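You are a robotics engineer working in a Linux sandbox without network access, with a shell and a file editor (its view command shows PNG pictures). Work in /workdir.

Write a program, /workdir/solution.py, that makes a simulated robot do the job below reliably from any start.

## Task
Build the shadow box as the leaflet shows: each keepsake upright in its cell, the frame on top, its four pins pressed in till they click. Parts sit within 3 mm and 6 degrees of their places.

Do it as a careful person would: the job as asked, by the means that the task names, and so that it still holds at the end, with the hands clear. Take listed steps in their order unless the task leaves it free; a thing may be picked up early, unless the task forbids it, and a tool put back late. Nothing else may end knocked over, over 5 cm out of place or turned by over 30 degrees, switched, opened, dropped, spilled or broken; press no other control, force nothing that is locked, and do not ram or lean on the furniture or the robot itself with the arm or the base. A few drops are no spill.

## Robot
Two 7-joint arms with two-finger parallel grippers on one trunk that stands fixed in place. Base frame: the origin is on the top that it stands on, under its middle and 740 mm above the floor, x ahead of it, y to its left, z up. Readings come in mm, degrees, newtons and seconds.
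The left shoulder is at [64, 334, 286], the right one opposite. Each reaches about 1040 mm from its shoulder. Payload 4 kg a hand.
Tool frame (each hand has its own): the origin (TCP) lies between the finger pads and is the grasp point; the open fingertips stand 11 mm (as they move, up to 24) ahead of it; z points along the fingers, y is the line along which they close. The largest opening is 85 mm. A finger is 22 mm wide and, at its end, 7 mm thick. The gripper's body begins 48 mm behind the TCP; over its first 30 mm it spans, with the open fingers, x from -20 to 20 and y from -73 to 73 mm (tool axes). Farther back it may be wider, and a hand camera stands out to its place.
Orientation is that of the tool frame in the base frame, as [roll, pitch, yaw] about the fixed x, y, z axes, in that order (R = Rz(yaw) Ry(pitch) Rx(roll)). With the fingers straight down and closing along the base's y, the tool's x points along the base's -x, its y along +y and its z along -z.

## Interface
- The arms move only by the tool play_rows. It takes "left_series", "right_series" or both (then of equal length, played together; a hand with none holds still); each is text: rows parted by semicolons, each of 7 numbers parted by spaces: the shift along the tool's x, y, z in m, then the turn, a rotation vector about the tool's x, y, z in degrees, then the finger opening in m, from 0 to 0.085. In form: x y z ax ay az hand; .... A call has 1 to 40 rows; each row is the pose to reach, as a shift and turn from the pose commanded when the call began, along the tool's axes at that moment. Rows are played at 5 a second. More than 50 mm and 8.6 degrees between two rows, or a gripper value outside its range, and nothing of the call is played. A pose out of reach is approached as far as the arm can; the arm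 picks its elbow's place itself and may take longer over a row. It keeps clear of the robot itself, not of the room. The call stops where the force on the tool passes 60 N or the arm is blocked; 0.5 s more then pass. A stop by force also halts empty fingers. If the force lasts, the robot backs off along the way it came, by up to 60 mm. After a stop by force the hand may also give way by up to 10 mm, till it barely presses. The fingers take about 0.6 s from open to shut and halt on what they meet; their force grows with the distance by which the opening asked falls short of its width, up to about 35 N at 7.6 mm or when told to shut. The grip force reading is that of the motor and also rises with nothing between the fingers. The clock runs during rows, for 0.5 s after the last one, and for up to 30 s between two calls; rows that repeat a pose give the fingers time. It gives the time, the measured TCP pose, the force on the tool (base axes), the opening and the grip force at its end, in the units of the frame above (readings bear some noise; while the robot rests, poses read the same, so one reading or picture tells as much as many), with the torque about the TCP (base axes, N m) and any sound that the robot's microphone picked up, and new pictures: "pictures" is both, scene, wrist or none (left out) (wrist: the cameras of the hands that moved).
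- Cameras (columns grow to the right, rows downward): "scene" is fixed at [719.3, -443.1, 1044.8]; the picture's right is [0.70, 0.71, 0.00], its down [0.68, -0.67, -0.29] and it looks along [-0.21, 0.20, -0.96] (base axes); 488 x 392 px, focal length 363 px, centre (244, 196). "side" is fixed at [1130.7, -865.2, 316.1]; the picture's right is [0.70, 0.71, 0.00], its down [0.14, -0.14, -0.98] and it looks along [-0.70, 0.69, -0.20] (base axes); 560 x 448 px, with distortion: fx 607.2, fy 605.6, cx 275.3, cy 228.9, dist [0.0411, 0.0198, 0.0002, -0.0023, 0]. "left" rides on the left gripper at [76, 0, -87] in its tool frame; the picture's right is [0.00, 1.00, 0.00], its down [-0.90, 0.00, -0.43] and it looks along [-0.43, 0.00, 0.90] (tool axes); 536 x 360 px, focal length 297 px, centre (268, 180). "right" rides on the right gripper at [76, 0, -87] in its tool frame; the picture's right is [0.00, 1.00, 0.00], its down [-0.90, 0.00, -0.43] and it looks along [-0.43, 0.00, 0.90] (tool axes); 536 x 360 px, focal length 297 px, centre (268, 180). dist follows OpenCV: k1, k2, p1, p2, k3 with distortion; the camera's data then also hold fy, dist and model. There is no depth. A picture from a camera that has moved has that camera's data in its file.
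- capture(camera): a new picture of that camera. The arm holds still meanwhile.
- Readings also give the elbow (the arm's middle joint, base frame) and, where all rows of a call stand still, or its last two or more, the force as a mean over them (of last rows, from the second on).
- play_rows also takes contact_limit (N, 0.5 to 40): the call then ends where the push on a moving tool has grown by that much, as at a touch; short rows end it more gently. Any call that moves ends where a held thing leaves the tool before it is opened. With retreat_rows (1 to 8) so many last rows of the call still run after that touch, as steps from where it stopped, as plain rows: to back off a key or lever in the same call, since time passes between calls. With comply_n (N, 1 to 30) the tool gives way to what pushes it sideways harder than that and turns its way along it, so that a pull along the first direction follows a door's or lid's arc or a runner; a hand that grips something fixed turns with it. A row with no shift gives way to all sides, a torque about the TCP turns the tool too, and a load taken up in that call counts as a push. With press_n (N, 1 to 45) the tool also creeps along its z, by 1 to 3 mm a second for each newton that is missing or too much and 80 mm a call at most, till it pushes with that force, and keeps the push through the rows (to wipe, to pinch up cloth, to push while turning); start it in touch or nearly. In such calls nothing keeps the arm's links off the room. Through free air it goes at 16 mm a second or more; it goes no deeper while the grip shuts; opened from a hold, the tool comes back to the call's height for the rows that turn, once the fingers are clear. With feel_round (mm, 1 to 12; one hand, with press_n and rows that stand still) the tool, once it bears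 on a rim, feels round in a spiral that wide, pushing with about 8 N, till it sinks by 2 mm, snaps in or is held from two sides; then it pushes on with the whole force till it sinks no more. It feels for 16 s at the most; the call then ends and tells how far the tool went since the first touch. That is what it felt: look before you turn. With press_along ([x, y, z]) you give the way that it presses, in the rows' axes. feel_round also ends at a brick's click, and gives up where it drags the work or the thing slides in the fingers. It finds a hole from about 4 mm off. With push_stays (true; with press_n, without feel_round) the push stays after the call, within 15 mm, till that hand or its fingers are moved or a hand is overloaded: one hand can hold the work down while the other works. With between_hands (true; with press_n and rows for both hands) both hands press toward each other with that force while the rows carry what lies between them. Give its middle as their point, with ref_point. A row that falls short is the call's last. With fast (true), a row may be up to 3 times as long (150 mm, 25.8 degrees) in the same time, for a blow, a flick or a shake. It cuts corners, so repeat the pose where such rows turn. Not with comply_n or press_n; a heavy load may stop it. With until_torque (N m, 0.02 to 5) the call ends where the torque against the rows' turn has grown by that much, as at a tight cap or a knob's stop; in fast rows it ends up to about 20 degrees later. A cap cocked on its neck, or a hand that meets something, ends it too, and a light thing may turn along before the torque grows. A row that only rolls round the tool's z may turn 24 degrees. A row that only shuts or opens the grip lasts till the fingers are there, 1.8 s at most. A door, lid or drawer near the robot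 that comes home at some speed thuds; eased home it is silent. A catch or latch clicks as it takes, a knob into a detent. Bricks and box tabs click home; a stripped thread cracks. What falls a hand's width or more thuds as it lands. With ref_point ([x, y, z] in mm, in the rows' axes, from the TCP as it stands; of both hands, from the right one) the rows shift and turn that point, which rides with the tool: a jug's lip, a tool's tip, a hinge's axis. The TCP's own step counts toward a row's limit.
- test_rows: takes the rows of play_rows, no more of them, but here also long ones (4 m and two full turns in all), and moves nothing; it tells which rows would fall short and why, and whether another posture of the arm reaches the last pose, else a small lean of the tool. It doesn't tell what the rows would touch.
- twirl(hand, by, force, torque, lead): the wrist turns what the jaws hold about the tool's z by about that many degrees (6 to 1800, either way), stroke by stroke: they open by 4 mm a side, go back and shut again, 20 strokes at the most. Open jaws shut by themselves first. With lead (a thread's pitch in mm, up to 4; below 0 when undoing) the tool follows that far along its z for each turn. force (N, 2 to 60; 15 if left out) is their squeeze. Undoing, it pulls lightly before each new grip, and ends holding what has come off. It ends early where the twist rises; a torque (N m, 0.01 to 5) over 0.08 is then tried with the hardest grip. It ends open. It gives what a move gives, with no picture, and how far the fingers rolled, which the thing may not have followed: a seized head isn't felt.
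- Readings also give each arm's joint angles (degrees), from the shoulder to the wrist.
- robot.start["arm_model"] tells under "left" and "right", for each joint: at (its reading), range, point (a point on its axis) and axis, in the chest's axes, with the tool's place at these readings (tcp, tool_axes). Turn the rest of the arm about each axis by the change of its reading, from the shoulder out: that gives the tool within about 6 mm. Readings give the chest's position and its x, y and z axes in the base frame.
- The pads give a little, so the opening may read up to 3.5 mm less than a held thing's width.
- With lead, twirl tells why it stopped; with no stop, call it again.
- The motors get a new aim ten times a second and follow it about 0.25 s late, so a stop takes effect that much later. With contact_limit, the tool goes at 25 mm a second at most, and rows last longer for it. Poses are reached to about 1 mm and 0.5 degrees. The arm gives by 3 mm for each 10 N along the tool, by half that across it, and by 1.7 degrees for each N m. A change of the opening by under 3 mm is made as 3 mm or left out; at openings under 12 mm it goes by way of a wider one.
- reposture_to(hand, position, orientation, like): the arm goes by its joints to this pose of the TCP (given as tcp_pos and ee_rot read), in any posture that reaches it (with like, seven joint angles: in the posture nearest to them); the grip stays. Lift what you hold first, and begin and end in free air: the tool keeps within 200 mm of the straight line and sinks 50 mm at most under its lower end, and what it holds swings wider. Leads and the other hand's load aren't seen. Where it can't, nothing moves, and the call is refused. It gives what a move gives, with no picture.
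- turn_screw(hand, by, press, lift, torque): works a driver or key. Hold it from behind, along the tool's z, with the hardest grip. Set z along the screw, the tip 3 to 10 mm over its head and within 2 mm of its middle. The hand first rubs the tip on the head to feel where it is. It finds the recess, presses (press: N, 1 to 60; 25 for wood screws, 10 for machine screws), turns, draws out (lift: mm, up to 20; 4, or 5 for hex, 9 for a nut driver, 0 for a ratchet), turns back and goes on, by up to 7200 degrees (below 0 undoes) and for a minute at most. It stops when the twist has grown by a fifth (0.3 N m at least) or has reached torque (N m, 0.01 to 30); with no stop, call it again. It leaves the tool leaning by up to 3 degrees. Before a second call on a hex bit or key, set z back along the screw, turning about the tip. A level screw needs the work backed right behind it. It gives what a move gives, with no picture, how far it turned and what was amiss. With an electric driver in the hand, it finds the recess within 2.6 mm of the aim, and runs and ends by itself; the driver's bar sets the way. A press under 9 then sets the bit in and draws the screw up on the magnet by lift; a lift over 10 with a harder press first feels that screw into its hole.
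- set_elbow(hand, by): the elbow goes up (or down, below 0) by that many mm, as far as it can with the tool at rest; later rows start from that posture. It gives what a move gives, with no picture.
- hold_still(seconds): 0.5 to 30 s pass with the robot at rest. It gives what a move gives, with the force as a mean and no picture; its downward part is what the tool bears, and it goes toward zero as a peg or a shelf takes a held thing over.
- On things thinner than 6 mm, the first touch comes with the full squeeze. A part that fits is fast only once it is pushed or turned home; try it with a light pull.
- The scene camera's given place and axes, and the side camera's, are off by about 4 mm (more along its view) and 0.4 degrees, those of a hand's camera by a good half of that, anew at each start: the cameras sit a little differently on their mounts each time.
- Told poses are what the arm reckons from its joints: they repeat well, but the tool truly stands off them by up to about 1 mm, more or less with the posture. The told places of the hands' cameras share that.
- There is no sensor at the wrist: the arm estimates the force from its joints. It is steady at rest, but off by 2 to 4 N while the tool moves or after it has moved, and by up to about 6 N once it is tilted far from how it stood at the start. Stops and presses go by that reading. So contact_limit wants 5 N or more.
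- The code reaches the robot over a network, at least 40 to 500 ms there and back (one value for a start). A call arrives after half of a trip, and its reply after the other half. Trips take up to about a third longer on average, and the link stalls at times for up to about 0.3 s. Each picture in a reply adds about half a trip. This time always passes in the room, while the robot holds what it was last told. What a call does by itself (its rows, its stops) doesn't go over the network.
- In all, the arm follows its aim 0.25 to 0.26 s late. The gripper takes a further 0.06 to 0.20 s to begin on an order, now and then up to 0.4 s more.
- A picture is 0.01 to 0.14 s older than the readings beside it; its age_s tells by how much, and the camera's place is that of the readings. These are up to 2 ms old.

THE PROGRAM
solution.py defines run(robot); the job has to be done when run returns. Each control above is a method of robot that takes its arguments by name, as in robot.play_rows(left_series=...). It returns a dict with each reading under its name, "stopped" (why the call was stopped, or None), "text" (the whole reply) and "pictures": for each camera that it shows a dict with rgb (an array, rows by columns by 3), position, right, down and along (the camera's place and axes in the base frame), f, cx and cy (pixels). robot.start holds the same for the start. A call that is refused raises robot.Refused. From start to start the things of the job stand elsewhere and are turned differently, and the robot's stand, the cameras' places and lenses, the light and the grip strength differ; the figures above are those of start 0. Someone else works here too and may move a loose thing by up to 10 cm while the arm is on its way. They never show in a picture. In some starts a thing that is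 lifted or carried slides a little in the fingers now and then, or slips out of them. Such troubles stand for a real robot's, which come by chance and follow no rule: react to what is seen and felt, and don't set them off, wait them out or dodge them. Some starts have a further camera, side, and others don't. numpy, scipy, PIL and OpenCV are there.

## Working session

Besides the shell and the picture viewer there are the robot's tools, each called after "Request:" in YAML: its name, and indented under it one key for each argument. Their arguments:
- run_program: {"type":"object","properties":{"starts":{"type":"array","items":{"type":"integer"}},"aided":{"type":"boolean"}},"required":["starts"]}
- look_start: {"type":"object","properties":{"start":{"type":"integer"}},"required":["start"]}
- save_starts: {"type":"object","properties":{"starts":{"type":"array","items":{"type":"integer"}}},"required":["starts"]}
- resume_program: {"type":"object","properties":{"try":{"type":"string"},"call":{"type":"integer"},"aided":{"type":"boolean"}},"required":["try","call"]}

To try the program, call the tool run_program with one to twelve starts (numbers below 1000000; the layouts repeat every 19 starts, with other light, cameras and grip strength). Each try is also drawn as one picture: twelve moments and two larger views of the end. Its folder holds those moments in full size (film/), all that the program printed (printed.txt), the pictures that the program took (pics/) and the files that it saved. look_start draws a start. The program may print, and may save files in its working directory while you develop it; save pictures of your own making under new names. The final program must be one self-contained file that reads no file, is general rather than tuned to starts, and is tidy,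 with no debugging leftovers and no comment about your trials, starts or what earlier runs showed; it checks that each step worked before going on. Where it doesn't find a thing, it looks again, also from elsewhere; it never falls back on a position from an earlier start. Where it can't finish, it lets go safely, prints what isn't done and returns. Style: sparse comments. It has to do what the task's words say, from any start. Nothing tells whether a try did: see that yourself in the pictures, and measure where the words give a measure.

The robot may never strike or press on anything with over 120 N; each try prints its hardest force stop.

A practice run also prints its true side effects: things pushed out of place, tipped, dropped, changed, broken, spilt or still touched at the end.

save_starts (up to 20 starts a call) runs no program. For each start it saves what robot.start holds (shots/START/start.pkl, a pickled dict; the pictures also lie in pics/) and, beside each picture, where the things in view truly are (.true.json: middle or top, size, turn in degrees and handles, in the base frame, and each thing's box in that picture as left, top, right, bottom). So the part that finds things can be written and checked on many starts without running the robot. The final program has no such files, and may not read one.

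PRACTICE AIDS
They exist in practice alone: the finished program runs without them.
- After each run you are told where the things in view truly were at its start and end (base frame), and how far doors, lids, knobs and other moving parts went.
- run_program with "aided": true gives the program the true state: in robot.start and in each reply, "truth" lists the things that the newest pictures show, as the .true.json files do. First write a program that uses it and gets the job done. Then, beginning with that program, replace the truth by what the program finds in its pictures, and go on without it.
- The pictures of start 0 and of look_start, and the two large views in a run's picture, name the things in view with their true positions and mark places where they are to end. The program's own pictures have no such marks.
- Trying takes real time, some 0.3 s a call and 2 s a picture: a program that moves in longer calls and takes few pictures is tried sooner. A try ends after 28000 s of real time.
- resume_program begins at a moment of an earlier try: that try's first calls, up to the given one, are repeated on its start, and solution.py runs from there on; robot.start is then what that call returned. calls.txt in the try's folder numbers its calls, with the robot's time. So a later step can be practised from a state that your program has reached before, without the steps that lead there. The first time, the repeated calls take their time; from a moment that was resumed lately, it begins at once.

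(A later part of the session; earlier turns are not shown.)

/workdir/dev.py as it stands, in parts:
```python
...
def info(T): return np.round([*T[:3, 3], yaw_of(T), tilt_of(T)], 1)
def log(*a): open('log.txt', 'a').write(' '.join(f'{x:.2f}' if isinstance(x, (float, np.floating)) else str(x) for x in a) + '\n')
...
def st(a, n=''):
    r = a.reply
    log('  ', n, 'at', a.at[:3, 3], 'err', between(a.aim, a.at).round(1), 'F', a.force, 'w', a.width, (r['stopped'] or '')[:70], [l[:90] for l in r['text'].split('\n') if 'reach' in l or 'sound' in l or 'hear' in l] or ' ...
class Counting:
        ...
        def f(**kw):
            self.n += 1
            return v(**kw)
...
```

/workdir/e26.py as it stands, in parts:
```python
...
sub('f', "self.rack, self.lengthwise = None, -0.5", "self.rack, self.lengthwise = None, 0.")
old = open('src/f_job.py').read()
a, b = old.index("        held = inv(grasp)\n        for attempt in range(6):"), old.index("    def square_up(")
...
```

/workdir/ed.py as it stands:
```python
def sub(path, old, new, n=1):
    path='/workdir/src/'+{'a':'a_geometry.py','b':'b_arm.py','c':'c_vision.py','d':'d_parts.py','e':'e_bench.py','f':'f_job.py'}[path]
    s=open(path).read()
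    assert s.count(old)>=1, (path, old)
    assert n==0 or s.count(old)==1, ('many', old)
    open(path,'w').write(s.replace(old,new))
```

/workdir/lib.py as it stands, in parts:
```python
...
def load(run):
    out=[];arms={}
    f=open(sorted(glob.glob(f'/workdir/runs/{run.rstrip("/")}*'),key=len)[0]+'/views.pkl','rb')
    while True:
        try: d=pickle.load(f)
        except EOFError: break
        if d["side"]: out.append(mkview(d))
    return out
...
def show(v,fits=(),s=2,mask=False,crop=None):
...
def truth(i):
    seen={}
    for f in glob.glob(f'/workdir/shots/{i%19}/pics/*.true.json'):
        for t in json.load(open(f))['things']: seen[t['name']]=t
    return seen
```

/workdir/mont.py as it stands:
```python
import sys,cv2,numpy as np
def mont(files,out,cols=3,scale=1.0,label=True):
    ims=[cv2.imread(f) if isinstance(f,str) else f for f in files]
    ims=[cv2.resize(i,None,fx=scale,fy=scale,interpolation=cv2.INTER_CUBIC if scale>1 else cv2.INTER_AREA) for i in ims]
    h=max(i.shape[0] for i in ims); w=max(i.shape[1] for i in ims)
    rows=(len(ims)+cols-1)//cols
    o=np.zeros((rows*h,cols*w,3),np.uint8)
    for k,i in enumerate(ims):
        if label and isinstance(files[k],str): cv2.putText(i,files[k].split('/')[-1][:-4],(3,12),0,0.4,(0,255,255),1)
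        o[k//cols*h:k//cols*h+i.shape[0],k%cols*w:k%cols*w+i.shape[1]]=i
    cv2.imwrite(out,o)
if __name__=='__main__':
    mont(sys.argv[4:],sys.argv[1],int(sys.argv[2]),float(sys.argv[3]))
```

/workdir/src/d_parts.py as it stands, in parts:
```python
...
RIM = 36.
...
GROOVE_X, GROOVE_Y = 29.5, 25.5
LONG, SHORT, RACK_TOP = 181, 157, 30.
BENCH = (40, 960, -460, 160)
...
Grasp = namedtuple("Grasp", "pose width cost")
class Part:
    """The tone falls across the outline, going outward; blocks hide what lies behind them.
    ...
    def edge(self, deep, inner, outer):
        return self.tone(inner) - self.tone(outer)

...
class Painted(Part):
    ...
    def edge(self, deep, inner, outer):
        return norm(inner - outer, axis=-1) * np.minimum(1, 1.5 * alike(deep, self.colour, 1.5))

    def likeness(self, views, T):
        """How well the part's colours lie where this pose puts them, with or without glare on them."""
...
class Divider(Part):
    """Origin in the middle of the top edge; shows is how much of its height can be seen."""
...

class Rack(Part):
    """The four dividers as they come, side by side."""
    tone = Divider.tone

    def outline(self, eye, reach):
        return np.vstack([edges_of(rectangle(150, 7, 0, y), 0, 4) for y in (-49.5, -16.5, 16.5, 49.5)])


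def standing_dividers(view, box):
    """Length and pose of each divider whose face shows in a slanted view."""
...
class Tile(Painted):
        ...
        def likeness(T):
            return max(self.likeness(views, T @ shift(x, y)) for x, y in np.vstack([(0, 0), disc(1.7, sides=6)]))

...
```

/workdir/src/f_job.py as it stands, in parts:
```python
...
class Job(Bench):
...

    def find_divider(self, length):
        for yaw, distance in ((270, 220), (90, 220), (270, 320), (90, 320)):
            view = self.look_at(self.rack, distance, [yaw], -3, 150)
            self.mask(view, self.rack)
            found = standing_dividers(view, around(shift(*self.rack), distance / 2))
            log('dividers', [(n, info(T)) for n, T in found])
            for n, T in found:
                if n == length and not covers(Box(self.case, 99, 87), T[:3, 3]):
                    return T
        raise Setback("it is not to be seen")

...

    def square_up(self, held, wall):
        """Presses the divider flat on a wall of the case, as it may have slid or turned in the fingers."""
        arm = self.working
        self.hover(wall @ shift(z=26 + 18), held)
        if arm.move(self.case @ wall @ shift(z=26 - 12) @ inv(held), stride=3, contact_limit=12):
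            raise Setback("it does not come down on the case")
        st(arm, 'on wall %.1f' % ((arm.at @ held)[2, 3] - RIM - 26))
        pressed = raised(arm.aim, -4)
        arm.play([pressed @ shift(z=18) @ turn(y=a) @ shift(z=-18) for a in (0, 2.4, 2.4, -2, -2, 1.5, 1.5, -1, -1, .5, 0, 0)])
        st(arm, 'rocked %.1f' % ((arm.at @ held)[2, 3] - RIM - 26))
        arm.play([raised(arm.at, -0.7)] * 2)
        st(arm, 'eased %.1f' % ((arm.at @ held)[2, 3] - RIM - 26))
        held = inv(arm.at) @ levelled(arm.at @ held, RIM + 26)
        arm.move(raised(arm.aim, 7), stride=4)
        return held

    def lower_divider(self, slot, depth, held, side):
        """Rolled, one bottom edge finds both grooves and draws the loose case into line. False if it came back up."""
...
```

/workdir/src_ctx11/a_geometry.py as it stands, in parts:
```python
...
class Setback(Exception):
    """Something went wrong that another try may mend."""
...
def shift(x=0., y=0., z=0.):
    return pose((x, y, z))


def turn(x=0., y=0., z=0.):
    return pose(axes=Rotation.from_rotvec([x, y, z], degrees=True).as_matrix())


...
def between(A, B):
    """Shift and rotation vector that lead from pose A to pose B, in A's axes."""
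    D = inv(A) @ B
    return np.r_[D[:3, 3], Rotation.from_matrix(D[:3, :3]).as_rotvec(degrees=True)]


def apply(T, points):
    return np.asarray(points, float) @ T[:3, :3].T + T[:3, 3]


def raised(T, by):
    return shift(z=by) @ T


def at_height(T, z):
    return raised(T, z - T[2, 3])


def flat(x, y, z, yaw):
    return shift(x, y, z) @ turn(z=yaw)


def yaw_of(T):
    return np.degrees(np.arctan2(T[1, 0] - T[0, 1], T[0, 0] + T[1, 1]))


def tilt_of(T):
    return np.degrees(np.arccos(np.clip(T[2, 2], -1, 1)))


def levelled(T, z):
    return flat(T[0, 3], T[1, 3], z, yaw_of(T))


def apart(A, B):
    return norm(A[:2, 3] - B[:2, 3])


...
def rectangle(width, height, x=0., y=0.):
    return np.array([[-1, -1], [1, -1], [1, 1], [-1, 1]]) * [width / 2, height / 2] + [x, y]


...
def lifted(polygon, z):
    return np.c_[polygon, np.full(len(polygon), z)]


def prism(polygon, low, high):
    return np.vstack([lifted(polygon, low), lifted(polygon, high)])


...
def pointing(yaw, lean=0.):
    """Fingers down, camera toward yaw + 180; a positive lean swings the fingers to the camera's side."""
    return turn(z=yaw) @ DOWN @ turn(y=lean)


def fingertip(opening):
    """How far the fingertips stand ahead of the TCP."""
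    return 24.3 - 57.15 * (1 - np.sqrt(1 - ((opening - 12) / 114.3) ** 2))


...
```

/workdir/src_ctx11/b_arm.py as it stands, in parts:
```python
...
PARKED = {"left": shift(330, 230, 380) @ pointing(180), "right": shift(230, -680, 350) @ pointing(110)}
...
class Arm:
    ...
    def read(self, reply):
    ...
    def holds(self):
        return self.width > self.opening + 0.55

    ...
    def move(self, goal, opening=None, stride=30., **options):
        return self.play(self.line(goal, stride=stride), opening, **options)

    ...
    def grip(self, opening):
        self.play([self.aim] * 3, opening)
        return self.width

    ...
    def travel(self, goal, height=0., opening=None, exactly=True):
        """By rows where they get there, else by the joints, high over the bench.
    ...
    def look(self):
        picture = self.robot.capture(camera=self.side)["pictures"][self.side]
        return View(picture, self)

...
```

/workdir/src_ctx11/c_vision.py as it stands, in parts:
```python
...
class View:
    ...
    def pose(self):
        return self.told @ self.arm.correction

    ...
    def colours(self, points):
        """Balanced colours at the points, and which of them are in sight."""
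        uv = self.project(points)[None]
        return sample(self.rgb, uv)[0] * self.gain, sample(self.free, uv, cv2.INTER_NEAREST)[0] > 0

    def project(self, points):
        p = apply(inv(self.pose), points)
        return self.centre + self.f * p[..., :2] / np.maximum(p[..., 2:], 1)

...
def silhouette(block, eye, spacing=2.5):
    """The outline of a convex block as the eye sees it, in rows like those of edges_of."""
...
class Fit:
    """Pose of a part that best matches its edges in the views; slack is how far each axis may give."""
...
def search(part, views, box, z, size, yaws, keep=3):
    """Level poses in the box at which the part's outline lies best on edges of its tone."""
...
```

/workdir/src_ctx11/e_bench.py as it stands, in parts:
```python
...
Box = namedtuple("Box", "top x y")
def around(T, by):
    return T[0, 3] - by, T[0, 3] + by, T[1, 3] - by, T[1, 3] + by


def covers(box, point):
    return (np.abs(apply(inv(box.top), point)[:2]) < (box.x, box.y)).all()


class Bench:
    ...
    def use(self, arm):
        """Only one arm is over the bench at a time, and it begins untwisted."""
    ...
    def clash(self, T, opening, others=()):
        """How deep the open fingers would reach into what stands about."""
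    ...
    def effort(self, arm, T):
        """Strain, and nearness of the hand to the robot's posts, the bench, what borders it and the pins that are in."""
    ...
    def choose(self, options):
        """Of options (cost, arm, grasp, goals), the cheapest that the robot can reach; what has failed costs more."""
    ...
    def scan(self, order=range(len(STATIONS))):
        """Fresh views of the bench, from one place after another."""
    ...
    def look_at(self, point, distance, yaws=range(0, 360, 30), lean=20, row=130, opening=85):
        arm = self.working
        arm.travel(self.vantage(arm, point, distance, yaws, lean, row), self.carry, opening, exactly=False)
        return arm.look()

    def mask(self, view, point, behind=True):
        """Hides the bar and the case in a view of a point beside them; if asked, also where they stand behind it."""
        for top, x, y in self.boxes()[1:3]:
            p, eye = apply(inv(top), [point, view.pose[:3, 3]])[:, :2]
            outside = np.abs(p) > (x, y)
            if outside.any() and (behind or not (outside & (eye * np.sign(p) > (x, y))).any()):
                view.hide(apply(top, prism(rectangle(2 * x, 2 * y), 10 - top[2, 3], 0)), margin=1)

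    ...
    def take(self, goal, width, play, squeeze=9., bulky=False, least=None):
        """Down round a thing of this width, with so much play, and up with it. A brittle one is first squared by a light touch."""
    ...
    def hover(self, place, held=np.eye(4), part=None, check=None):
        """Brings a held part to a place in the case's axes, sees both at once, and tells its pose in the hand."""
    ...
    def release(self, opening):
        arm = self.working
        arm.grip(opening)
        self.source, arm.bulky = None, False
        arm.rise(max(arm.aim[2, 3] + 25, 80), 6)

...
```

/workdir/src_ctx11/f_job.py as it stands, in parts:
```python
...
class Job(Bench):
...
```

View /workdir/v/a.png

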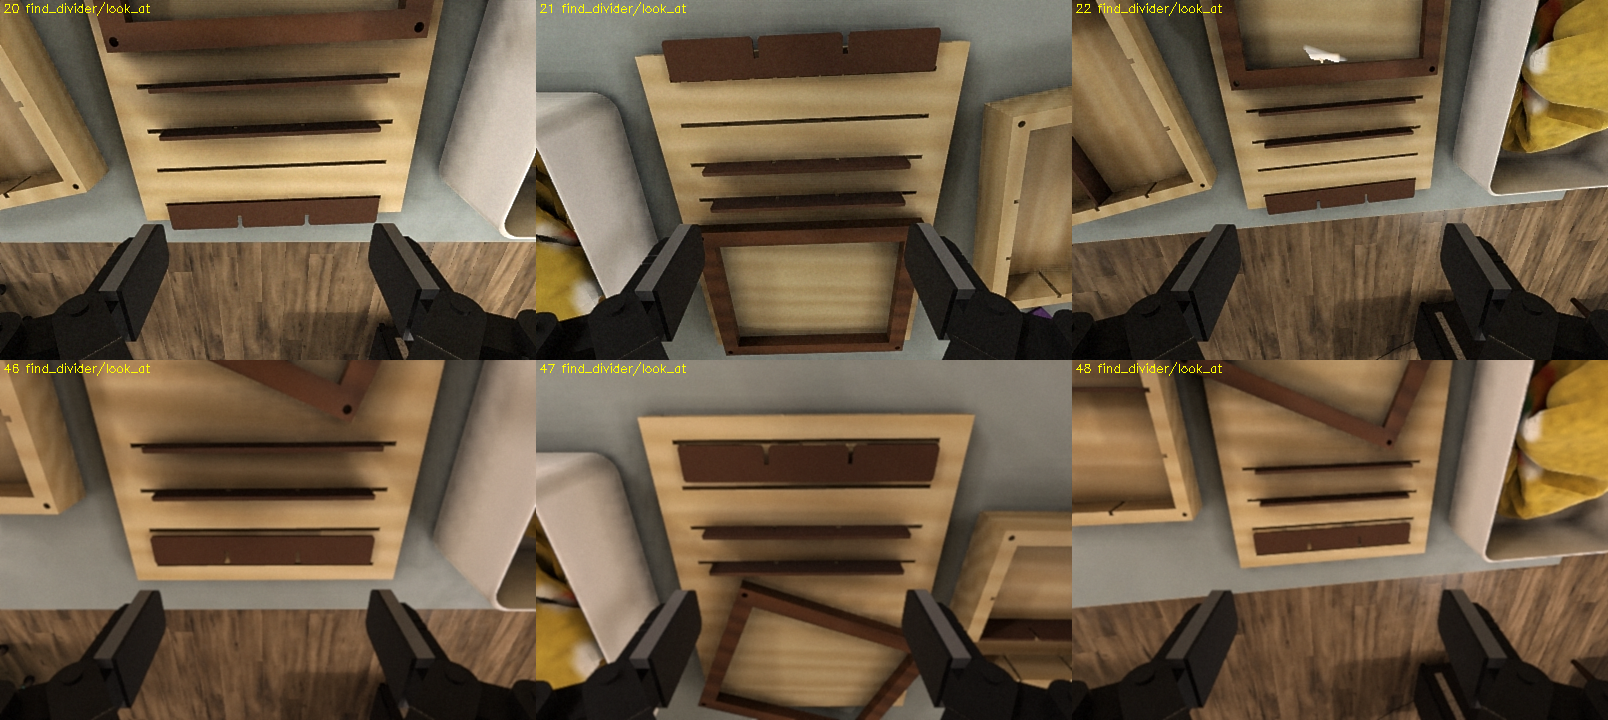

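```bash
cd /workdir; sed -n 1,149p src/c_vision.py | grep -v '^$' | head -150; cat > t33.py <<'EOF'
from lib import *
class R: pass
def job_for(i):
    r=R(); r.start=pickle.load(open(f'shots/{i}/start.pkl','rb')); j=Job(r); return j
if __name__=='__main__':
  for i in range(19):
    j=job_for(i); t=truth(i)['keepsake case']
    mid=t.get('middle') or t.get('top'); j.case=flat(mid[0],mid[1],RIM,t['turn'] if 'turn' in t else t['turned'])
    out=[]
    for length,slot in [(LONG, shift(0, y)) for y in (GROOVE_Y, -GROOVE_Y)]+[(SHORT, shift(x) @ turn(z=90)) for x in (GROOVE_X, -GROOVE_X)]:
        grasp = shift(length / 2 - 75, 0, -11) @ pointing(180, 20) @ shift(z=-fingertip(3))
        S=min((slot @ turn(z=a) for a in (0, 180)), key=lambda S: j.effort(j.left, j.case @ S @ grasp))
        out.append([round(j.effort(j.left,j.case@pose(S[:3,3]*k,S[:3,:3])@shift(z=z)@grasp),1) for k,z in ((1,0),(3.16,20),(-3.16,20))])
    print(i,mid[:2],round(yaw_of(j.case)),out)
EOF
python3 t33.py
```

```text
# ---------------------------------------------------------------- pictures
def camera_pose(picture):
    u, _, vt = np.linalg.svd(np.c_[picture["right"], picture["down"], picture["along"]])
    return pose(picture["position"], u @ vt)
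def gripper_blocks(opening):
    """Convex blocks round the fingers, in the tool frame."""
    tip, gap = fingertip(opening), opening / 2
    blocks = []
    for s in (1, -1):
        blocks.append(prism(rectangle(24, 9, 0, s * (gap + 3.5)), tip - 39, tip + 0.5))
        blocks.append(np.vstack([lifted(rectangle(17, 12, 0, s * (gap + 7)), tip - 17),
                                 lifted(rectangle(30, 26, 0, s * (gap + 15)), tip - 45)]))
        blocks.append(np.vstack([lifted(rectangle(41, 18, 0, s * (gap + 6)), tip - 38),
                                 lifted(rectangle(41, 70, 0, s * 40), -62)]))
    return blocks
class View:
    def __init__(self, picture, arm):
        self.rgb = picture["rgb"].astype(np.float32)
        self.f = picture["f"]
        self.centre = np.array([picture["cx"], picture["cy"]]) - 0.5
        self.told = camera_pose(picture)
        self.arm = arm
        self.free = np.zeros(self.rgb.shape[:2], np.uint8)
        self.free[3:-3, 3:-3] = 1
        self.tool = self.told @ inv(arm.mount)
        for block in gripper_blocks(arm.width):
            self.hide(apply(self.tool, block))
    @property
    def pose(self):
        return self.told @ self.arm.correction
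    @property
    def gain(self):
        return self.arm.gain
    def colours(self, points):
        """Balanced colours at the points, and which of them are in sight."""
        uv = self.project(points)[None]
        return sample(self.rgb, uv)[0] * self.gain, sample(self.free, uv, cv2.INTER_NEAREST)[0] > 0
    def project(self, points):
        p = apply(inv(self.pose), points)
        return self.centre + self.f * p[..., :2] / np.maximum(p[..., 2:], 1)
    def point_at(self, uv, z):
        """Where the ray through a pixel meets the level z."""
        eye, ray = self.pose[:3, 3], self.pose[:3, :3] @ np.r_[(uv - self.centre) / self.f, 1]
        return eye + ray * (z - eye[2]) / min(ray[2], -0.05)
    def hull(self, points):
        return cv2.convexHull(np.round(self.project(points)).clip(-9999, 9999).astype(np.int32))
    def hide(self, points, mask=None, margin=3):
        mask = self.free if mask is None else mask
        hull = self.hull(points)
        cv2.fillConvexPoly(mask, hull, 0)
        cv2.polylines(mask, [hull], True, 0, 2 * margin + 1)
    def overhead(self, image, grid, z):
        """The image as it would lie on the level z, and where it is known."""
        uv = self.project(np.dstack([grid, np.full(grid.shape[:2], z)]))
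        return sample(image, uv), sample(self.free, uv, cv2.INTER_NEAREST) > 0
def sample(image, uv, how=cv2.INTER_LINEAR):
    if not uv.size:
        return np.zeros(uv.shape[:2] + image.shape[2:], image.dtype)
    uv = uv.astype(np.float32)
    return cv2.remap(image, uv[..., 0], uv[..., 1], how)
def alike(rgb, colour, spread=1.):
    """1 for the same colour, falling toward 0 sooner with hue than with brightness."""
    d = np.log(np.maximum(rgb, 0) + 12) - np.log(np.float32(colour) + 12)
    level = d.mean(-1, keepdims=True)
    return np.exp(-(((d - level) ** 2).sum(-1) / 0.15 ** 2 + level[..., 0] ** 2 / 0.45 ** 2) / (2 * spread ** 2))
def inside(polygon, spacing=1., margin=0.7):
    grid = np.array(list(product(np.arange(-30, 30.1, spacing), repeat=2)))
    return grid[[cv2.pointPolygonTest(np.float32(polygon), tuple(p), True) > margin for p in grid]]
def edges_of(polygon, z, spacing, outward=1, margin=0.):
    """Rows of point, tangent and outward normal along the sides of an anticlockwise polygon."""
    rows = []
    for a, b in zip(polygon, np.roll(polygon, -1, 0)):
        length, (tx, ty) = norm(b - a), unit(b - a)
        n = max(1, int((length - 2 * margin) / spacing))
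        for s in margin + (np.arange(n) + 0.5) / n * (length - 2 * margin):
            rows.append([a[0] + tx * s, a[1] + ty * s, z, tx, ty, 0, outward * ty, -outward * tx, 0])
    return np.array(rows)
def facing(edges, eye):
    """Whether the upright face below each edge shows from the eye."""
    return ((eye - edges[:, :3]) * edges[:, 6:]).sum(1) > 0
def sighted(points, block, eye):
    """The points as an eye that looks at the block sees them, in mm at the block's distance."""
    ahead = block.mean(0) - eye
    right = unit(np.cross(ahead, [0.3, 0.9, 0.1]))
    p = (points - eye) @ np.c_[right, np.cross(unit(ahead), right), unit(ahead)]
    return np.float32(norm(ahead) * p[:, :2] / np.maximum(p[:, 2:], 1))
def beside(edges, block, eye):
    """Those edges that do not overlap the block as the eye sees them."""
    hull = cv2.convexHull(sighted(block, block, eye))
    return edges[[cv2.pointPolygonTest(hull, p.tolist(), True) < -0.8 for p in sighted(edges[:, :3], block, eye)]]
def silhouette(block, eye, spacing=2.5):
    """The outline of a convex block as the eye sees it, in rows like those of edges_of."""
    corners = block[cv2.convexHull(sighted(block, block, eye), returnPoints=False)[:, 0]]
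    rows = []
    for a, b in zip(corners, np.roll(corners, -1, 0)):
        normal = unit(np.cross(b - a, a - eye))
        normal *= np.sign(normal @ (a - block.mean(0)))
        n = int(norm(np.cross(b - a, unit(a - eye))) / spacing + 0.7)
        n = max(n, 3) if n else 0
        rows += [[*(a + (b - a) * (k + 1) / (n + 1)), *unit(b - a), *normal] for k in range(n)]
    return np.reshape(rows, (-1, 9))
class Marks:
    """Where one picture shows the edges of a part, searched across each edge near pose T."""
    def __init__(self, view, part, T, reach):
        self.view = view
        edges = part.outline(apply(inv(T), view.pose[:3, 3]), reach)
        free = view.free.copy()
        for block in part.blocks:
            view.hide(apply(T, block), free, 2)
        uv = view.project(apply(T, edges[:, :3]))
        along, outward = (view.project(apply(T, edges[:, :3] + 0.1 * edges[:, k:k + 3])) - uv for k in (3, 6))
        along = unit(along)
        across = along[:, ::-1] * [1, -1]
        across *= np.sign((across * outward).sum(1))[:, None]
        ends = uv[:, None] + across[:, None] * np.array([-1, 0, 1])[:, None] * min(reach, 3)Traceback (most recent call last):
  File "/workdir/t33.py", line 8, in <module>
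    mid=t.get('middle') or t.get('top'); j.case=flat(mid[0],mid[1],RIM,t['turn'] if 'turn' in t else t['turned'])
                                                     ~~~^^^
TypeError: 'NoneType' object is not subscriptable
```

```bash
cd /workdir; python3 -c "
from lib import *
print(truth(0)['keepsake case'])"
```

```text
{'name': 'keepsake case', 'centre': [508.0, -192.0, 18.0], 'size': [198.0, 174.0, 36.0], 'yaw': 0.0, 'tilt': 0, 'foot_top_z': [0.0, 36.0], 'box': [31, 138, 213, 287]}
```

```bash
cd /workdir; sed -i "s/mid=t.get.*$/mid=t['centre']; j.case=flat(mid[0],mid[1],RIM,t['yaw'])/" t33.py; python3 t33.py; cat > t34.py <<'EOF'
from t33 import *
res=[]
js=[job_for(i) for i in (0,3,7)]
for j in js: j.case=flat(500,-200,36,0)
print([j.left.chain.points[1].round() for j in js],[j.right.chain.points[1].round() for j in js])
for x,y,z,roll,yaw in product((380,460,540),(-100,-40,20),(170,230),(-35,-45,-55),(-15,0,15)):
    H=flat(x,y,z,yaw)@turn(roll); c=[]
    for j in js[:1]:
        for L in (LONG,):
            g=shift(L / 2 - 75, 0, -11) @ pointing(180, 20) @ shift(z=-fingertip(3))
            c+=[j.effort(j.left,H@g),j.effort(j.left,H@g@shift(z=-45))]
            for xr,yw in product((-90,85),(0,180)):
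                P=shift(xr,2.2,-13)@turn(90)@pointing(yw)@shift(z=-fingertip(26))
                c+=[j.effort(j.right,H@P)]
    res.append((sum(min(v,9) for v in c),x,y,z,roll,yaw,np.round(c,1)))
for r in sorted(res,key=lambda r:r[0])[:8]: print(r)
print((flat(0,0,0,0)@turn(-45)@P).round(2))
EOF
python3 t34.py
```

```text
0 [508.0, -192.0] 0 [[0.0, 0.0, 0.0], [0.0, 0.0, 0.0], [0.0, 0.0, 0.0], [0.0, 0.0, 0.0]]
1 [560.0, -181.0] 91 [[0.0, 0.0, 0.3], [0.0, 0.3, 0.0], [0.0, 0.0, 0.8], [0.0, 0.8, 0.0]]
2 [515.0, -172.0] -82 [[0.0, 0.0, 0.0], [0.0, 0.0, 0.0], [0.0, 0.3, 0.0], [0.0, 0.0, 0.3]]
3 [497.0, -237.0] -7 [[0.0, 0.0, 0.5], [0.0, 0.5, 0.0], [0.0, 0.6, 0.0], [0.0, 0.0, 0.6]]
4 [494.0, -288.0] 0 [[0.0, 0.0, inf], [0.9, inf, 0.0], [0.0, inf, 0.0], [0.0, 0.0, inf]]
5 [496.0, -219.0] -1 [[0.0, 0.0, 0.4], [0.0, 0.4, 0.0], [0.0, 0.0, 0.0], [0.0, 0.0, 0.0]]
6 [555.0, -192.0] 0 [[0.0, 0.0, 0.8], [0.0, 0.8, 0.0], [0.0, 0.6, 0.0], [0.0, 0.0, 0.6]]
7 [548.0, -195.0] -1 [[0.0, 0.0, 0.6], [0.0, 0.6, 0.0], [0.0, 0.6, 0.0], [0.0, 0.0, 0.6]]
8 [502.0, -207.0] 0 [[0.0, 0.0, 0.2], [0.0, 0.2, 0.0], [0.0, 0.0, 0.0], [0.0, 0.0, 0.0]]
9 [495.0, -182.0] 0 [[0.0, 0.0, 0.0], [0.0, 0.0, 0.0], [0.0, 0.0, 0.0], [0.0, 0.0, 0.0]]
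10 [558.0, -199.0] 2 [[0.0, 0.0, inf], [0.0, inf, 0.0], [0.0, 0.7, 0.0], [0.0, 0.0, 0.7]]
11 [505.0, -208.0] 100 [[0.0, 0.0, 0.0], [0.0, 0.0, 0.0], [0.0, 0.0, inf], [0.0, inf, 0.0]]
12 [505.0, -192.0] 0 [[0.0, 0.0, 0.0], [0.0, 0.0, 0.0], [0.0, 0.0, 0.0], [0.0, 0.0, 0.0]]
13 [497.0, -186.0] -4 [[0.0, 0.0, 0.0], [0.0, 0.0, 0.0], [0.0, 0.0, 0.0], [0.0, 0.0, 0.0]]
14 [518.0, -219.0] 90 [[0.0, 0.0, 0.1], [0.0, 0.1, 0.0], [0.0, 0.0, inf], [0.0, inf, 0.0]]
15 [505.0, -192.0] 0 [[0.0, 0.0, 0.0], [0.0, 0.0, 0.0], [0.0, 0.0, 0.0], [0.0, 0.0, 0.0]]
16 [563.0, -182.0] -2 [[0.0, 0.0, 0.5], [0.0, 0.5, 0.0], [0.0, 0.9, 0.0], [0.0, 0.0, 0.9]]
17 [505.0, -192.0] 0 [[0.0, 0.0, 0.0], [0.0, 0.0, 0.0], [0.0, 0.0, 0.0], [0.0, 0.0, 0.0]]
18 [502.0, -246.0] 102 [[0.0, 0.0, 0.0], [0.0, 0.0, 0.0], [0.0, 0.0, inf], [0.4, inf, 0.0]]
[array([ 64., 334., 286.]), array([ 64., 333., 286.]), array([ 62., 335., 286.])] [array([  64., -334.,  286.]), array([  65., -328.,  286.]), array([  63., -335.,  286.])]
(1.167875391040278, 540, -100, 230, -35, 0, array([0. , 0. , 0.3, 0.3, 0.2, 0.2]))
(1.2754921955546676, 540, -100, 230, -35, 15, array([0.5, 0.2, 0.1, 0.1, 0.2, 0.1]))
(1.571573021826469, 380, -100, 230, -35, 15, array([0.8, 0.2, 0.1, 0.1, 0.2, 0.2]))
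(1.6845428852602073, 460, -100, 230, -35, 0, array([0.4, 0. , 0.4, 0.4, 0.3, 0.3]))
(1.7150883738086833, 540, -40, 230, -35, 0, array([0.1, 0. , 0.5, 0.5, 0.4, 0.3]))
(1.8599695686060644, 460, -100, 230, -35, 15, array([0.9, 0.4, 0.1, 0.1, 0.1, 0.1]))
(1.925096183621223, 540, -40, 230, -35, 15, array([0.7, 0.3, 0.2, 0.2, 0.4, 0.2]))
(1.9880228717851565, 540, 20, 230, -35, 15, array([0.5, 0.1, 0.3, 0.3, 0.7, 0.2]))
[[  1.    -0.     0.    85.  ]
 [ -0.    -0.71   0.71 -24.52]
 [ -0.    -0.71  -0.71   6.13]
 [  0.     0.     0.     1.  ]]
```

```bash
cd /workdir; cat > e28.py <<'EOF'
from ed import sub
sub('d', '''class Rack(Part):''', '''class Fallen(Painted):
    """A divider that lies on its side. Origin in the middle of the upper face, y toward the top edge."""
    colour = (88, 50, 33)
    upright = shift(0, 13, -1.5) @ turn(-90)

    def __init__(self, length):
        self.length = length
        self.body = prism(rectangle(length, 26), -3, 0)
        self.probes = [(self.colour, lifted(rectangle(20, 16, x), 0)) for x in (-55, 0, 55)]
        self.grasps = [Grasp(shift(x, 0, -3.7) @ pointing(yaw) @ shift(z=-fingertip(26)), 26, abs(x) / 20)
                       for x, yaw in product((-55, 62, -length / 2 - 1, length / 2 + 1), (0, 180))]

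    def outline(self, eye, reach):
        return silhouette(self.body, eye, 3)

    def match(self, views, guess):
        fit = Fit(self, views, guess, [6, 6, 6, 2, 2, 4])
        fit.score = fit.share * self.likeness(views, fit.pose) * min(1, fit.count / 80) * (tilt_of(fit.pose) < 35)
        return fit

    def spot(self, view, box):
        guesses = [T for z in (3, 15, 39) for T in search(self, [view], box, z, 2., range(0, 180, 2), 4)]
        return [self.match([view], T) for T in guesses]

    def right_way_up(self, view, T):
        """A long divider has its notches in the top edge, a short one in the bottom edge."""
        def notched(T):
            x = GROOVE_X if self.length == LONG else GROOVE_Y
            marks = [(a * x + b, y, 0) for a, b, y in product((1, -1), range(-4, 5), (5, 7, 9, 11))]
            return view.colours(apply(T, marks))[0].std(0).sum()

        return (max if self.length == LONG else min)((T, T @ turn(z=180)), key=notched)


class Rack(Part):''')
old = open('src/f_job.py').read()
a, b = old.index("    def find_divider("), old.index("    def square_up(")
new = old[:a] + '''    def find_dividers(self, length):
        """Lengths and poses of those that stand in the rack; it looks on till it sees one of this length."""
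        standing = []
        for yaw, distance in ((270, 220), (90, 220), (270, 320), (90, 320)):
            view = self.look_at(self.rack, distance, [yaw], -3, 150)
            self.mask(view, self.rack)
            standing += [(n, T) for n, T in standing_dividers(view, around(shift(*self.rack), distance / 2))
                         if not covers(Box(self.case, 99, 87), T[:3, 3])]
            log('dividers', [(n, info(T)) for n, T in standing])
            if any(n == length for n, _ in standing):
                break
        return standing

    def take_standing(self, length, T, grasp):
        """Tells where the divider stood."""
        arm = self.working
        T = min((T @ turn(z=a) for a in (0, 180)), key=lambda T: self.effort(arm, T @ grasp))
        arm.travel(raised(T @ grasp, 30), self.carry, 18)
        fit = Fit(Divider(length, 18), [arm.look()], T, [1, 2, .1, .1, .1, 1])
        log('  seen', between(T, fit.pose), fit.share, fit.count)
        if fit.share < 0.35:
            raise Setback("it is no longer where it was")
        self.take(fit.pose @ grasp, 3, 15, bulky=True)
        arm.move(raised(arm.aim, 14), stride=6)
        return fit.pose

    def find_fallen(self, part):
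        for view in self.scan((3, 2, 0)):
            fits = sorted(part.spot(view, BENCH), key=lambda fit: -fit.score)
            log('fallen', [(info(fit.pose), round(float(fit.score), 2)) for fit in fits[:4]])
            for T in [fit.pose for fit in fits[:2] if fit.score > 0.25]:
                close = self.look_at(T[:3, 3], 200, [yaw_of(T) + 90, yaw_of(T) - 90], 15, 130)
                fit = max([part.match([close], T), *part.spot(close, around(T, 120))], key=lambda fit: fit.score)
                both = part.match([view, close], fit.pose)
                log('  close', info(fit.pose), fit.score, info(both.pose), both.score)
                if fit.score > 0.5:
                    return part.right_way_up(close, both.pose if both.score > 0.5 else fit.pose)
        raise Setback("it is not to be seen")

    def take_fallen(self, length, standing, grasp):
        """The right hand lifts the divider by its edges and passes it to the left, which takes it by its faces."""
        left, right, part = self.left, self.right, Fallen(length)
        T, aloft = self.find_fallen(part), shift(540, -80, 220) @ turn(52)
        others, options = [Box(P, n / 2, 3.5) for n, P in standing], []
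        for pinch in part.grasps:
            goals = [T @ pinch.pose, aloft @ pinch.pose]
            cost = pinch.cost + 3 * self.clash(goals[0], 34, others) + sum(self.effort(right, goal) for goal in goals)
            options.append((cost, right, pinch, goals))
        pinch, goals = self.choose(options)
        right.travel(raised(goals[0], 25), self.carry, 34)
        self.take(goals[0], 26, 8, squeeze=6, bulky=True)
        right.travel(goals[1], self.carry)
        taking = right.at @ inv(pinch.pose) @ part.upright @ grasp
        left.travel(taking @ shift(z=-45), 0, 22)
        if not (left.move(taking, stride=5, contact_limit=8) and left.grip(0) > 1.5):
            st(left, 'not passed')
            left.grip(22)
            left.move(taking @ shift(z=-45))
            left.travel(PARKED["left"], exactly=False)
            raise Setback("it was not passed to the left hand")
        st(left, 'passed')
        right.grip(40)
        right.move(right.aim @ shift(z=-60))
        self.source, left.bulky, right.bulky = self.case @ shift(0, 81, 26) @ grasp, True, False
        self.use(left)

    def fit_divider(self, length, slot):
        grasp = shift(length / 2 - 75, 0, -11) @ pointing(180, 20) @ shift(z=-fingertip(3))
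        self.use(self.right)
        standing = self.find_dividers(length)
        home = next((self.take_standing(length, T, grasp) for n, T in standing if n == length), None)
        if home is None:
            self.take_fallen(length, standing, grasp)
        arm, held = self.working, inv(grasp)
        slot = min((slot @ turn(z=a) for a in (0, 180)),
                   key=lambda S: self.effort(arm, self.case @ S @ grasp) + abs(between(arm.aim @ held, self.case @ S)[5]) / 180)
        near, far = (pose(slot[:3, 3] * k, slot[:3, :3]) for k in (3.16, -3.16))
        wall = near if self.effort(arm, self.case @ near @ grasp) < self.effort(arm, self.case @ far @ grasp) + 2 else far
        try:
            for attempt in range(8):
                held = self.hover(slot @ shift(-5, 7, 32), self.square_up(held, wall), Divider(length))
                if self.lower_divider(self.case @ slot @ shift(self.lengthwise), 30, held, (-1) ** attempt):
                    return self.release(16)
            raise Setback("it does not go into its grooves")
        except Setback:
            for side in (1, -1, 1) if arm.holds() and home is not None else ():
                arm.travel(raised(home, 20) @ inv(held), self.carry)
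                if self.lower_divider(at_height(home, RACK_TOP - 18), 8, held, side):
                    self.release(16)
                    break
            raise

''' + old[b:]
open('src/f_job.py', 'w').write(new)
EOF
python3 e28.py; cat > t35.py <<'EOF'
from lib import *
import sys,time
ims=[]
for a in sys.argv[2:]:
    r,ks=a.split(':'); vs=load(r)
    for k in ks.split(','):
        v=vs[int(k)]; part=Fallen(int(sys.argv[1])); t=time.time()
        fits=sorted(part.spot(v,BENCH),key=lambda f:-f.score)
        print(r,k,[(info(f.pose).tolist(),round(float(f.score),2),round(float(f.share),2)) for f in fits[:3]],round(yaw_of(part.right_way_up(v,fits[0].pose))),round(time.time()-t,1))
        oth=[f for f in fits if apart(f.pose,fits[0].pose)>25][:1]
        print('    other',[(info(f.pose).tolist(),round(float(f.score),2)) for f in oth])
        ims.append(show(v,fits[:1],1))
mont(ims,'v/a.png',3)
EOF
python3 t35.py 181 065_start75:20,21,22 085_start93:46,47,48
```

```text
065_start75 20 [([748.4, -356.5, 14.8, 2.4, 1.9], 0.88, 0.96), ([748.5, -356.4, 14.8, 2.4, 1.8], 0.88, 0.96), ([757.3, -342.3, 35.2, 2.1, 7.4], 0.84, 0.92)] -178 5.1
    other []
065_start75 21 [([749.6, -356.6, 15.8, 2.5, 4.5], 0.86, 0.94), ([749.4, -356.6, 15.8, 2.5, 4.4], 0.85, 0.93), ([749.7, -356.4, 15.5, 2.6, 2.3], 0.82, 0.9)] -177 5.3
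    other [([723.6, -357.9, 19.2, 2.5, 0.7], 0.55)]
065_start75 22 [([748.2, -356.5, 14.5, 2.4, 2.4], 0.93, 0.98), ([748.3, -356.3, 14.9, 2.2, 2.3], 0.93, 0.98), ([746.8, -362.4, 4.8, 2.0, 6.4], 0.88, 0.93)] -178 5.3
    other [([775.6, -361.3, 4.5, 1.1, 6.5], 0.74)]
085_start93 46 [([735.6, -318.2, 27.4, 9.4, 19.5], 0.7, 0.75), ([736.0, -318.9, 26.4, 9.1, 18.9], 0.66, 0.72), ([732.3, -320.2, 24.4, 10.3, 21.1], 0.64, 0.69)] 9 5.5
    other [([763.2, -310.2, 39.1, 175.7, 13.0], 0.58)]
085_start93 47 [([752.5, -327.2, 18.0, 3.4, 11.5], 0.68, 0.75), ([765.2, -334.2, 44.3, 2.5, 13.9], 0.63, 0.72), ([762.4, -334.9, 47.7, -177.7, 13.0], 0.61, 0.67)] -177 5.5
    other [([716.5, -337.9, 63.1, -179.6, 1.3], 0.38)]
085_start93 48 [([728.2, -323.0, 23.2, 0.6, 4.0], 0.75, 0.84), ([727.8, -320.9, 26.6, 2.4, 6.2], 0.6, 0.67), ([750.2, -316.0, 33.3, -7.0, 17.4], 0.6, 0.65)] -179 5.6
    other [([755.4, -300.2, 58.5, -3.1, 13.2], 0.54)]
```

```bash
cd /workdir; cat > t36.py <<'EOF'
from lib import *
vs=load('085_start93'); ims=[]
part=Fallen(181)
for k in (46,47,48):
    v=vs[k]; T=flat(745.5,-325,15,0.3)
    print(v.colours(apply(T,[(0,0,0),(-60,0,0),(60,0,0)]))[0].round())
    g=search(part,[v],BENCH,15,2.,range(0,180,2),4); print([info(x).tolist() for x in g])
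    for sl in ([6,6,.5,.3,.3,4],[6,6,6,2,2,4]):
        f=Fit(part,[v],T,sl); print(k,info(f.pose),round(f.share,2),round(f.count),round(part.likeness([v],f.pose),2))
    f=Fit(part,[v],T,[6,6,.5,.3,.3,4]); c=v.project(T[:3,3]).astype(int)
    ims.append(show(v,[f],4,crop=(c[0]-150,c[1]-35,c[0]+150,c[1]+35)))
mont(ims,'v/a.png',1)
EOF
rm -f v/a.png; python3 t36.py
```

```text
[[79. 50. 33.]
 [83. 52. 34.]
 [80. 50. 34.]]
[[746.0, -326.0, 15.0, 0.0, 0.0], [760.0, -326.0, 15.0, 178.0, 0.0], [732.0, -326.0, 15.0, 178.0, 0.0], [774.0, -326.0, 15.0, 178.0, 0.0]]
46 [ 745.4 -326.9   14.9    0.3    1. ] 0.76 102 0.93
46 [ 754.5 -321.3   22.3   -7.9   17.4] 0.6 81 0.92
[[68. 42. 30.]
 [67. 41. 28.]
 [79. 49. 33.]]
[[744.0, -326.0, 15.0, 0.0, 0.0], [726.0, -326.0, 15.0, 178.0, 0.0], [758.0, -326.0, 15.0, 0.0, 0.0], [770.0, -328.0, 15.0, 178.0, 0.0]]
47 [ 745.2 -325.7   14.7   -0.9    0.2] 0.48 65 0.91
47 [ 736.2 -326.4   21.3   -1.8   14.1] 0.57 74 0.91
[[84. 53. 35.]
 [84. 52. 35.]
 [85. 54. 37.]]
[[746.0, -326.0, 15.0, 0.0, 0.0], [760.0, -326.0, 15.0, 0.0, 0.0], [732.0, -328.0, 15.0, 2.0, 0.0], [718.0, -328.0, 15.0, 2.0, 0.0]]
48 [ 745.9 -327.5   14.9    0.4    0.7] 0.88 123 0.93
48 [ 749.3 -316.4   23.4   -3.2   11.7] 0.61 80 0.85
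```

View /workdir/v/a.png

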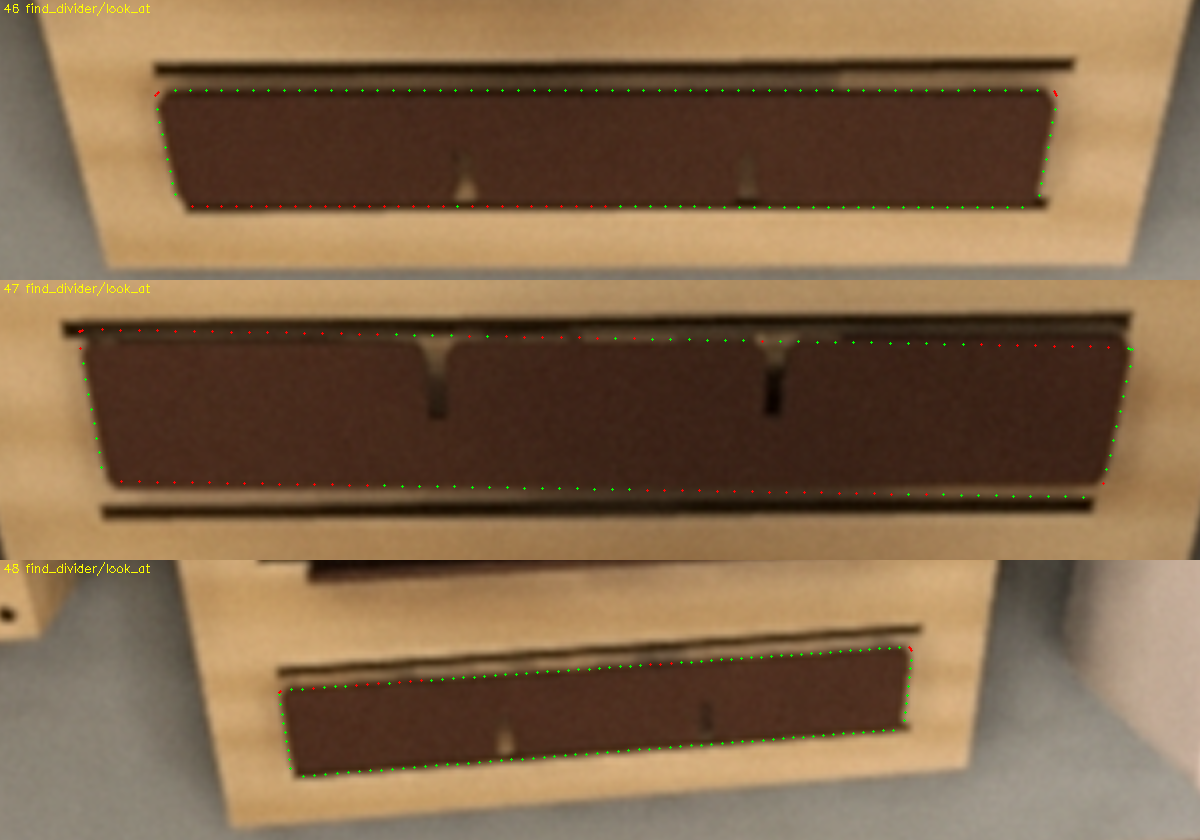

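```bash
cd /workdir; cat > e29.py <<'EOF'
from ed import sub
sub('d', '''    colour = (88, 50, 33)
    upright = shift(0, 13, -1.5) @ turn(-90)
''', '''    colour, edge = (80, 48, 33), Part.edge
    upright = shift(0, 13, -1.5) @ turn(-90)
''')
sub('d', "self.body = prism(rectangle(length, 26), -3, 0)", "self.body = prism(rectangle(length - 0.8, 25.2), -2.5, 0)")
sub('d', '''        fit = Fit(self, views, guess, [6, 6, 6, 2, 2, 4])
''', '''        """Level, unless a tilt suits the pictures clearly better."""
        level = Fit(self, views, levelled(guess, guess[2, 3]), [6, 6, 1, .1, .1, 4], (4, 3, 2, 2))
        fit = max(level, Fit(self, views, guess, [6, 6, 4, 2, 1, 4], (6, 4, 3, 2, 2)), key=lambda f: f.count * (1.1 if f is level else 1))
''')
EOF
python3 e29.py; python3 t35.py 181 065_start75:20,21,22,23 085_start93:46,47,48,49
```

```text
065_start75 20 [([748.7, -357.8, 13.7, 2.4, 0.1], 0.89, 0.93), ([745.1, -362.9, 6.5, 2.5, 0.0], 0.86, 0.91), ([742.3, -348.0, 28.4, 2.6, 8.2], 0.84, 0.88)] -178 5.7
    other [([723.9, -344.3, 33.1, 2.5, 0.1], 0.65)]
065_start75 21 [([748.2, -356.9, 15.9, 2.4, 0.0], 0.8, 0.82), ([748.3, -356.9, 16.0, 2.5, 1.2], 0.79, 0.81), ([748.2, -356.9, 15.9, 2.4, 1.2], 0.79, 0.81)] -178 5.6
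    other [([776.0, -355.7, 16.5, 2.4, 0.0], 0.4)]
065_start75 22 [([748.0, -357.1, 15.1, 2.5, 5.7], 0.95, 0.96), ([748.1, -357.8, 14.2, 2.4, 0.1], 0.89, 0.9), ([746.0, -365.1, 2.2, 2.5, 0.0], 0.89, 0.9)] -178 5.8
    other []
065_start75 23 [([748.5, -357.2, 19.5, 2.9, 3.8], 0.92, 0.94), ([748.2, -357.0, 18.0, 2.7, 3.6], 0.92, 0.94), ([747.6, -356.6, 16.8, 2.4, 0.0], 0.91, 0.93)] -177 6.0
    other []
085_start93 46 [([743.5, -326.9, 15.6, 2.2, 7.1], 0.84, 0.85), ([743.6, -327.0, 15.5, 2.1, 6.9], 0.84, 0.85), ([745.8, -325.6, 16.3, 0.0, 13.0], 0.83, 0.84)] -178 5.8
    other [([769.6, -306.3, 45.8, 0.7, 9.1], 0.58)]
085_start93 47 [([745.2, -325.3, 14.2, 0.2, 0.0], 0.65, 0.67), ([745.1, -325.7, 15.3, 0.2, 0.0], 0.65, 0.67), ([758.1, -334.9, 44.4, 0.4, 0.1], 0.63, 0.71)] -180 5.8
    other [([716.8, -338.2, 61.2, -179.7, 2.2], 0.41)]
085_start93 48 [([746.2, -326.2, 16.2, -0.4, 11.4], 0.97, 0.99), ([746.3, -326.0, 16.5, -0.5, 11.4], 0.97, 0.99), ([746.5, -325.6, 17.3, -0.7, 11.3], 0.94, 0.96)] 180 5.8
    other [([721.9, -314.3, 39.6, 0.4, 0.0], 0.62)]
085_start93 49 [([731.4, -337.9, 46.5, -179.5, 6.0], 0.84, 0.87), ([731.5, -337.8, 46.4, -179.5, 6.0], 0.84, 0.87), ([751.2, -339.0, 51.0, -179.4, 4.4], 0.77, 0.79)] -180 5.9
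    other [([653.3, -46.8, -1.6, 67.3, 8.6], 0.74)]
```

```bash
cd /workdir; cat > e30.py <<'EOF'
from ed import sub
sub('d', '''        return silhouette(self.body, eye, 3)

    def match(self, views''', '''        edges = silhouette(self.body, eye, 1.5)
        ends = np.abs(edges[:, 4]) > 0.7
        return np.vstack([edges[ends], edges[~ends][::4]])

    def match(self, views''')
sub('d', '''    def spot(self, view, box):
        guesses = [T for z in (3, 15, 39) for T in search(self, [view], box, z, 2., range(0, 180, 2), 4)]
        return [self.match([view], T) for T in guesses]

    def right_way_up(self, view, T):''', '''    def spot(self, views, box, levels):
        """Matches at separate places, the best first."""
        guesses = [T for z in levels for T in search(self, views, box, z, 2., range(0, 180, 2), 4)]
        fits = sorted((self.match(views, T) for T in guesses), key=lambda fit: -fit.score)
        return [fit for k, fit in enumerate(fits) if all(apart(fit.pose, other.pose) > 40 for other in fits[:k])]

    def right_way_up(self, views, T):''')
sub('d', "return view.colours(apply(T, marks))[0].std(0).sum()", "return sum(view.colours(apply(T, marks))[0].std(0).sum() for view in views)")
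sub('d', "min(1, fit.count / 80) * (tilt_of", "min(1, fit.count / 50) * (tilt_of")
old = open('src/f_job.py').read()
a, b = old.index("    def find_fallen("), old.index("    def take_fallen(")
open('src/f_job.py', 'w').write(old[:a] + '''    def find_fallen(self, part):
        for view in self.scan((3, 2, 0)):
            fits = part.spot([view], BENCH, (3, 15, 39))
            log('fallen', [(info(fit.pose), round(float(fit.score), 2)) for fit in fits[:4]])
            for T in [fit.pose for fit in fits[:2] if fit.score > 0.25]:
                views = [self.look_at(T[:3, 3], 210, yaw_of(T) + np.add(side, (0, -20, 20)), 0, 150) for side in (90, -90)]
                fit = part.spot(views, around(T, 140), (3, 9, 15, 23, 31, 39))[0]
                log('  close', info(fit.pose), fit.score)
                if fit.score > 0.5:
                    return part.right_way_up(views, fit.pose)
        raise Setback("it is not to be seen")

''' + old[b:])
EOF
python3 e30.py; cat > t35.py <<'EOF'
from lib import *
import sys,time
ims=[]
for a in sys.argv[2:]:
    r,ks=a.split(':'); vs=load(r)
    for k in ks.split(','):
        v=[vs[int(i)] for i in k.split('+')]; part=Fallen(int(sys.argv[1])); t=time.time()
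        fits=part.spot(v,BENCH,(3,15,39) if len(v)==1 else (3, 9, 15, 23, 31, 39))
        print(r,k,[(info(f.pose).tolist(),round(float(f.score),2),round(float(f.share),2)) for f in fits[:2]],round(yaw_of(part.right_way_up(v,fits[0].pose))),round(time.time()-t,1))
        ims+=[show(x,fits[:1],1) for x in v]
mont(ims,'v/a.png',3)
EOF
python3 t35.py 181 065_start75:20,22,20+21,22+23 085_start93:46,49,46+47,48+49
```

```text
065_start75 20 [([747.8, -357.1, 14.8, 2.9, 2.8], 0.92, 0.96), ([750.5, -218.2, 40.5, 2.3, 0.0], 0.32, 0.47)] -177 6.1
065_start75 22 [([747.8, -357.6, 14.4, 2.9, 5.4], 0.95, 0.97), ([752.9, -254.0, 41.1, 2.4, 0.0], 0.55, 0.66)] -177 6.0
065_start75 20+21 [([748.3, -356.9, 15.3, 2.5, 3.0], 0.85, 0.88), ([829.4, -128.1, 28.4, 92.3, 1.4], 0.53, 0.73)] -178 13.2
065_start75 22+23 [([747.9, -356.6, 15.9, 2.4, 5.8], 0.95, 0.97), ([732.5, -92.1, 50.8, 1.4, 1.5], 0.72, 0.91)] -178 13.1
085_start93 46 [([745.2, -327.5, 15.2, 0.7, 3.6], 0.82, 0.83)] -179 5.9
085_start93 49 [([731.0, -337.6, 45.7, -179.7, 3.6], 0.8, 0.83), ([653.8, -48.3, -0.2, 67.0, 6.0], 0.68, 0.82)] -180 5.3
085_start93 46+47 [([745.2, -325.6, 15.2, 0.2, 0.0], 0.69, 0.7), ([733.0, -253.6, 30.2, 0.5, 0.0], 0.32, 0.43)] -180 11.4
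085_start93 48+49 [([653.8, -48.3, -0.2, 67.0, 6.0], 0.68, 0.82), ([744.9, -326.0, 15.3, 0.2, 0.0], 0.63, 0.64)] -113 12.6
```

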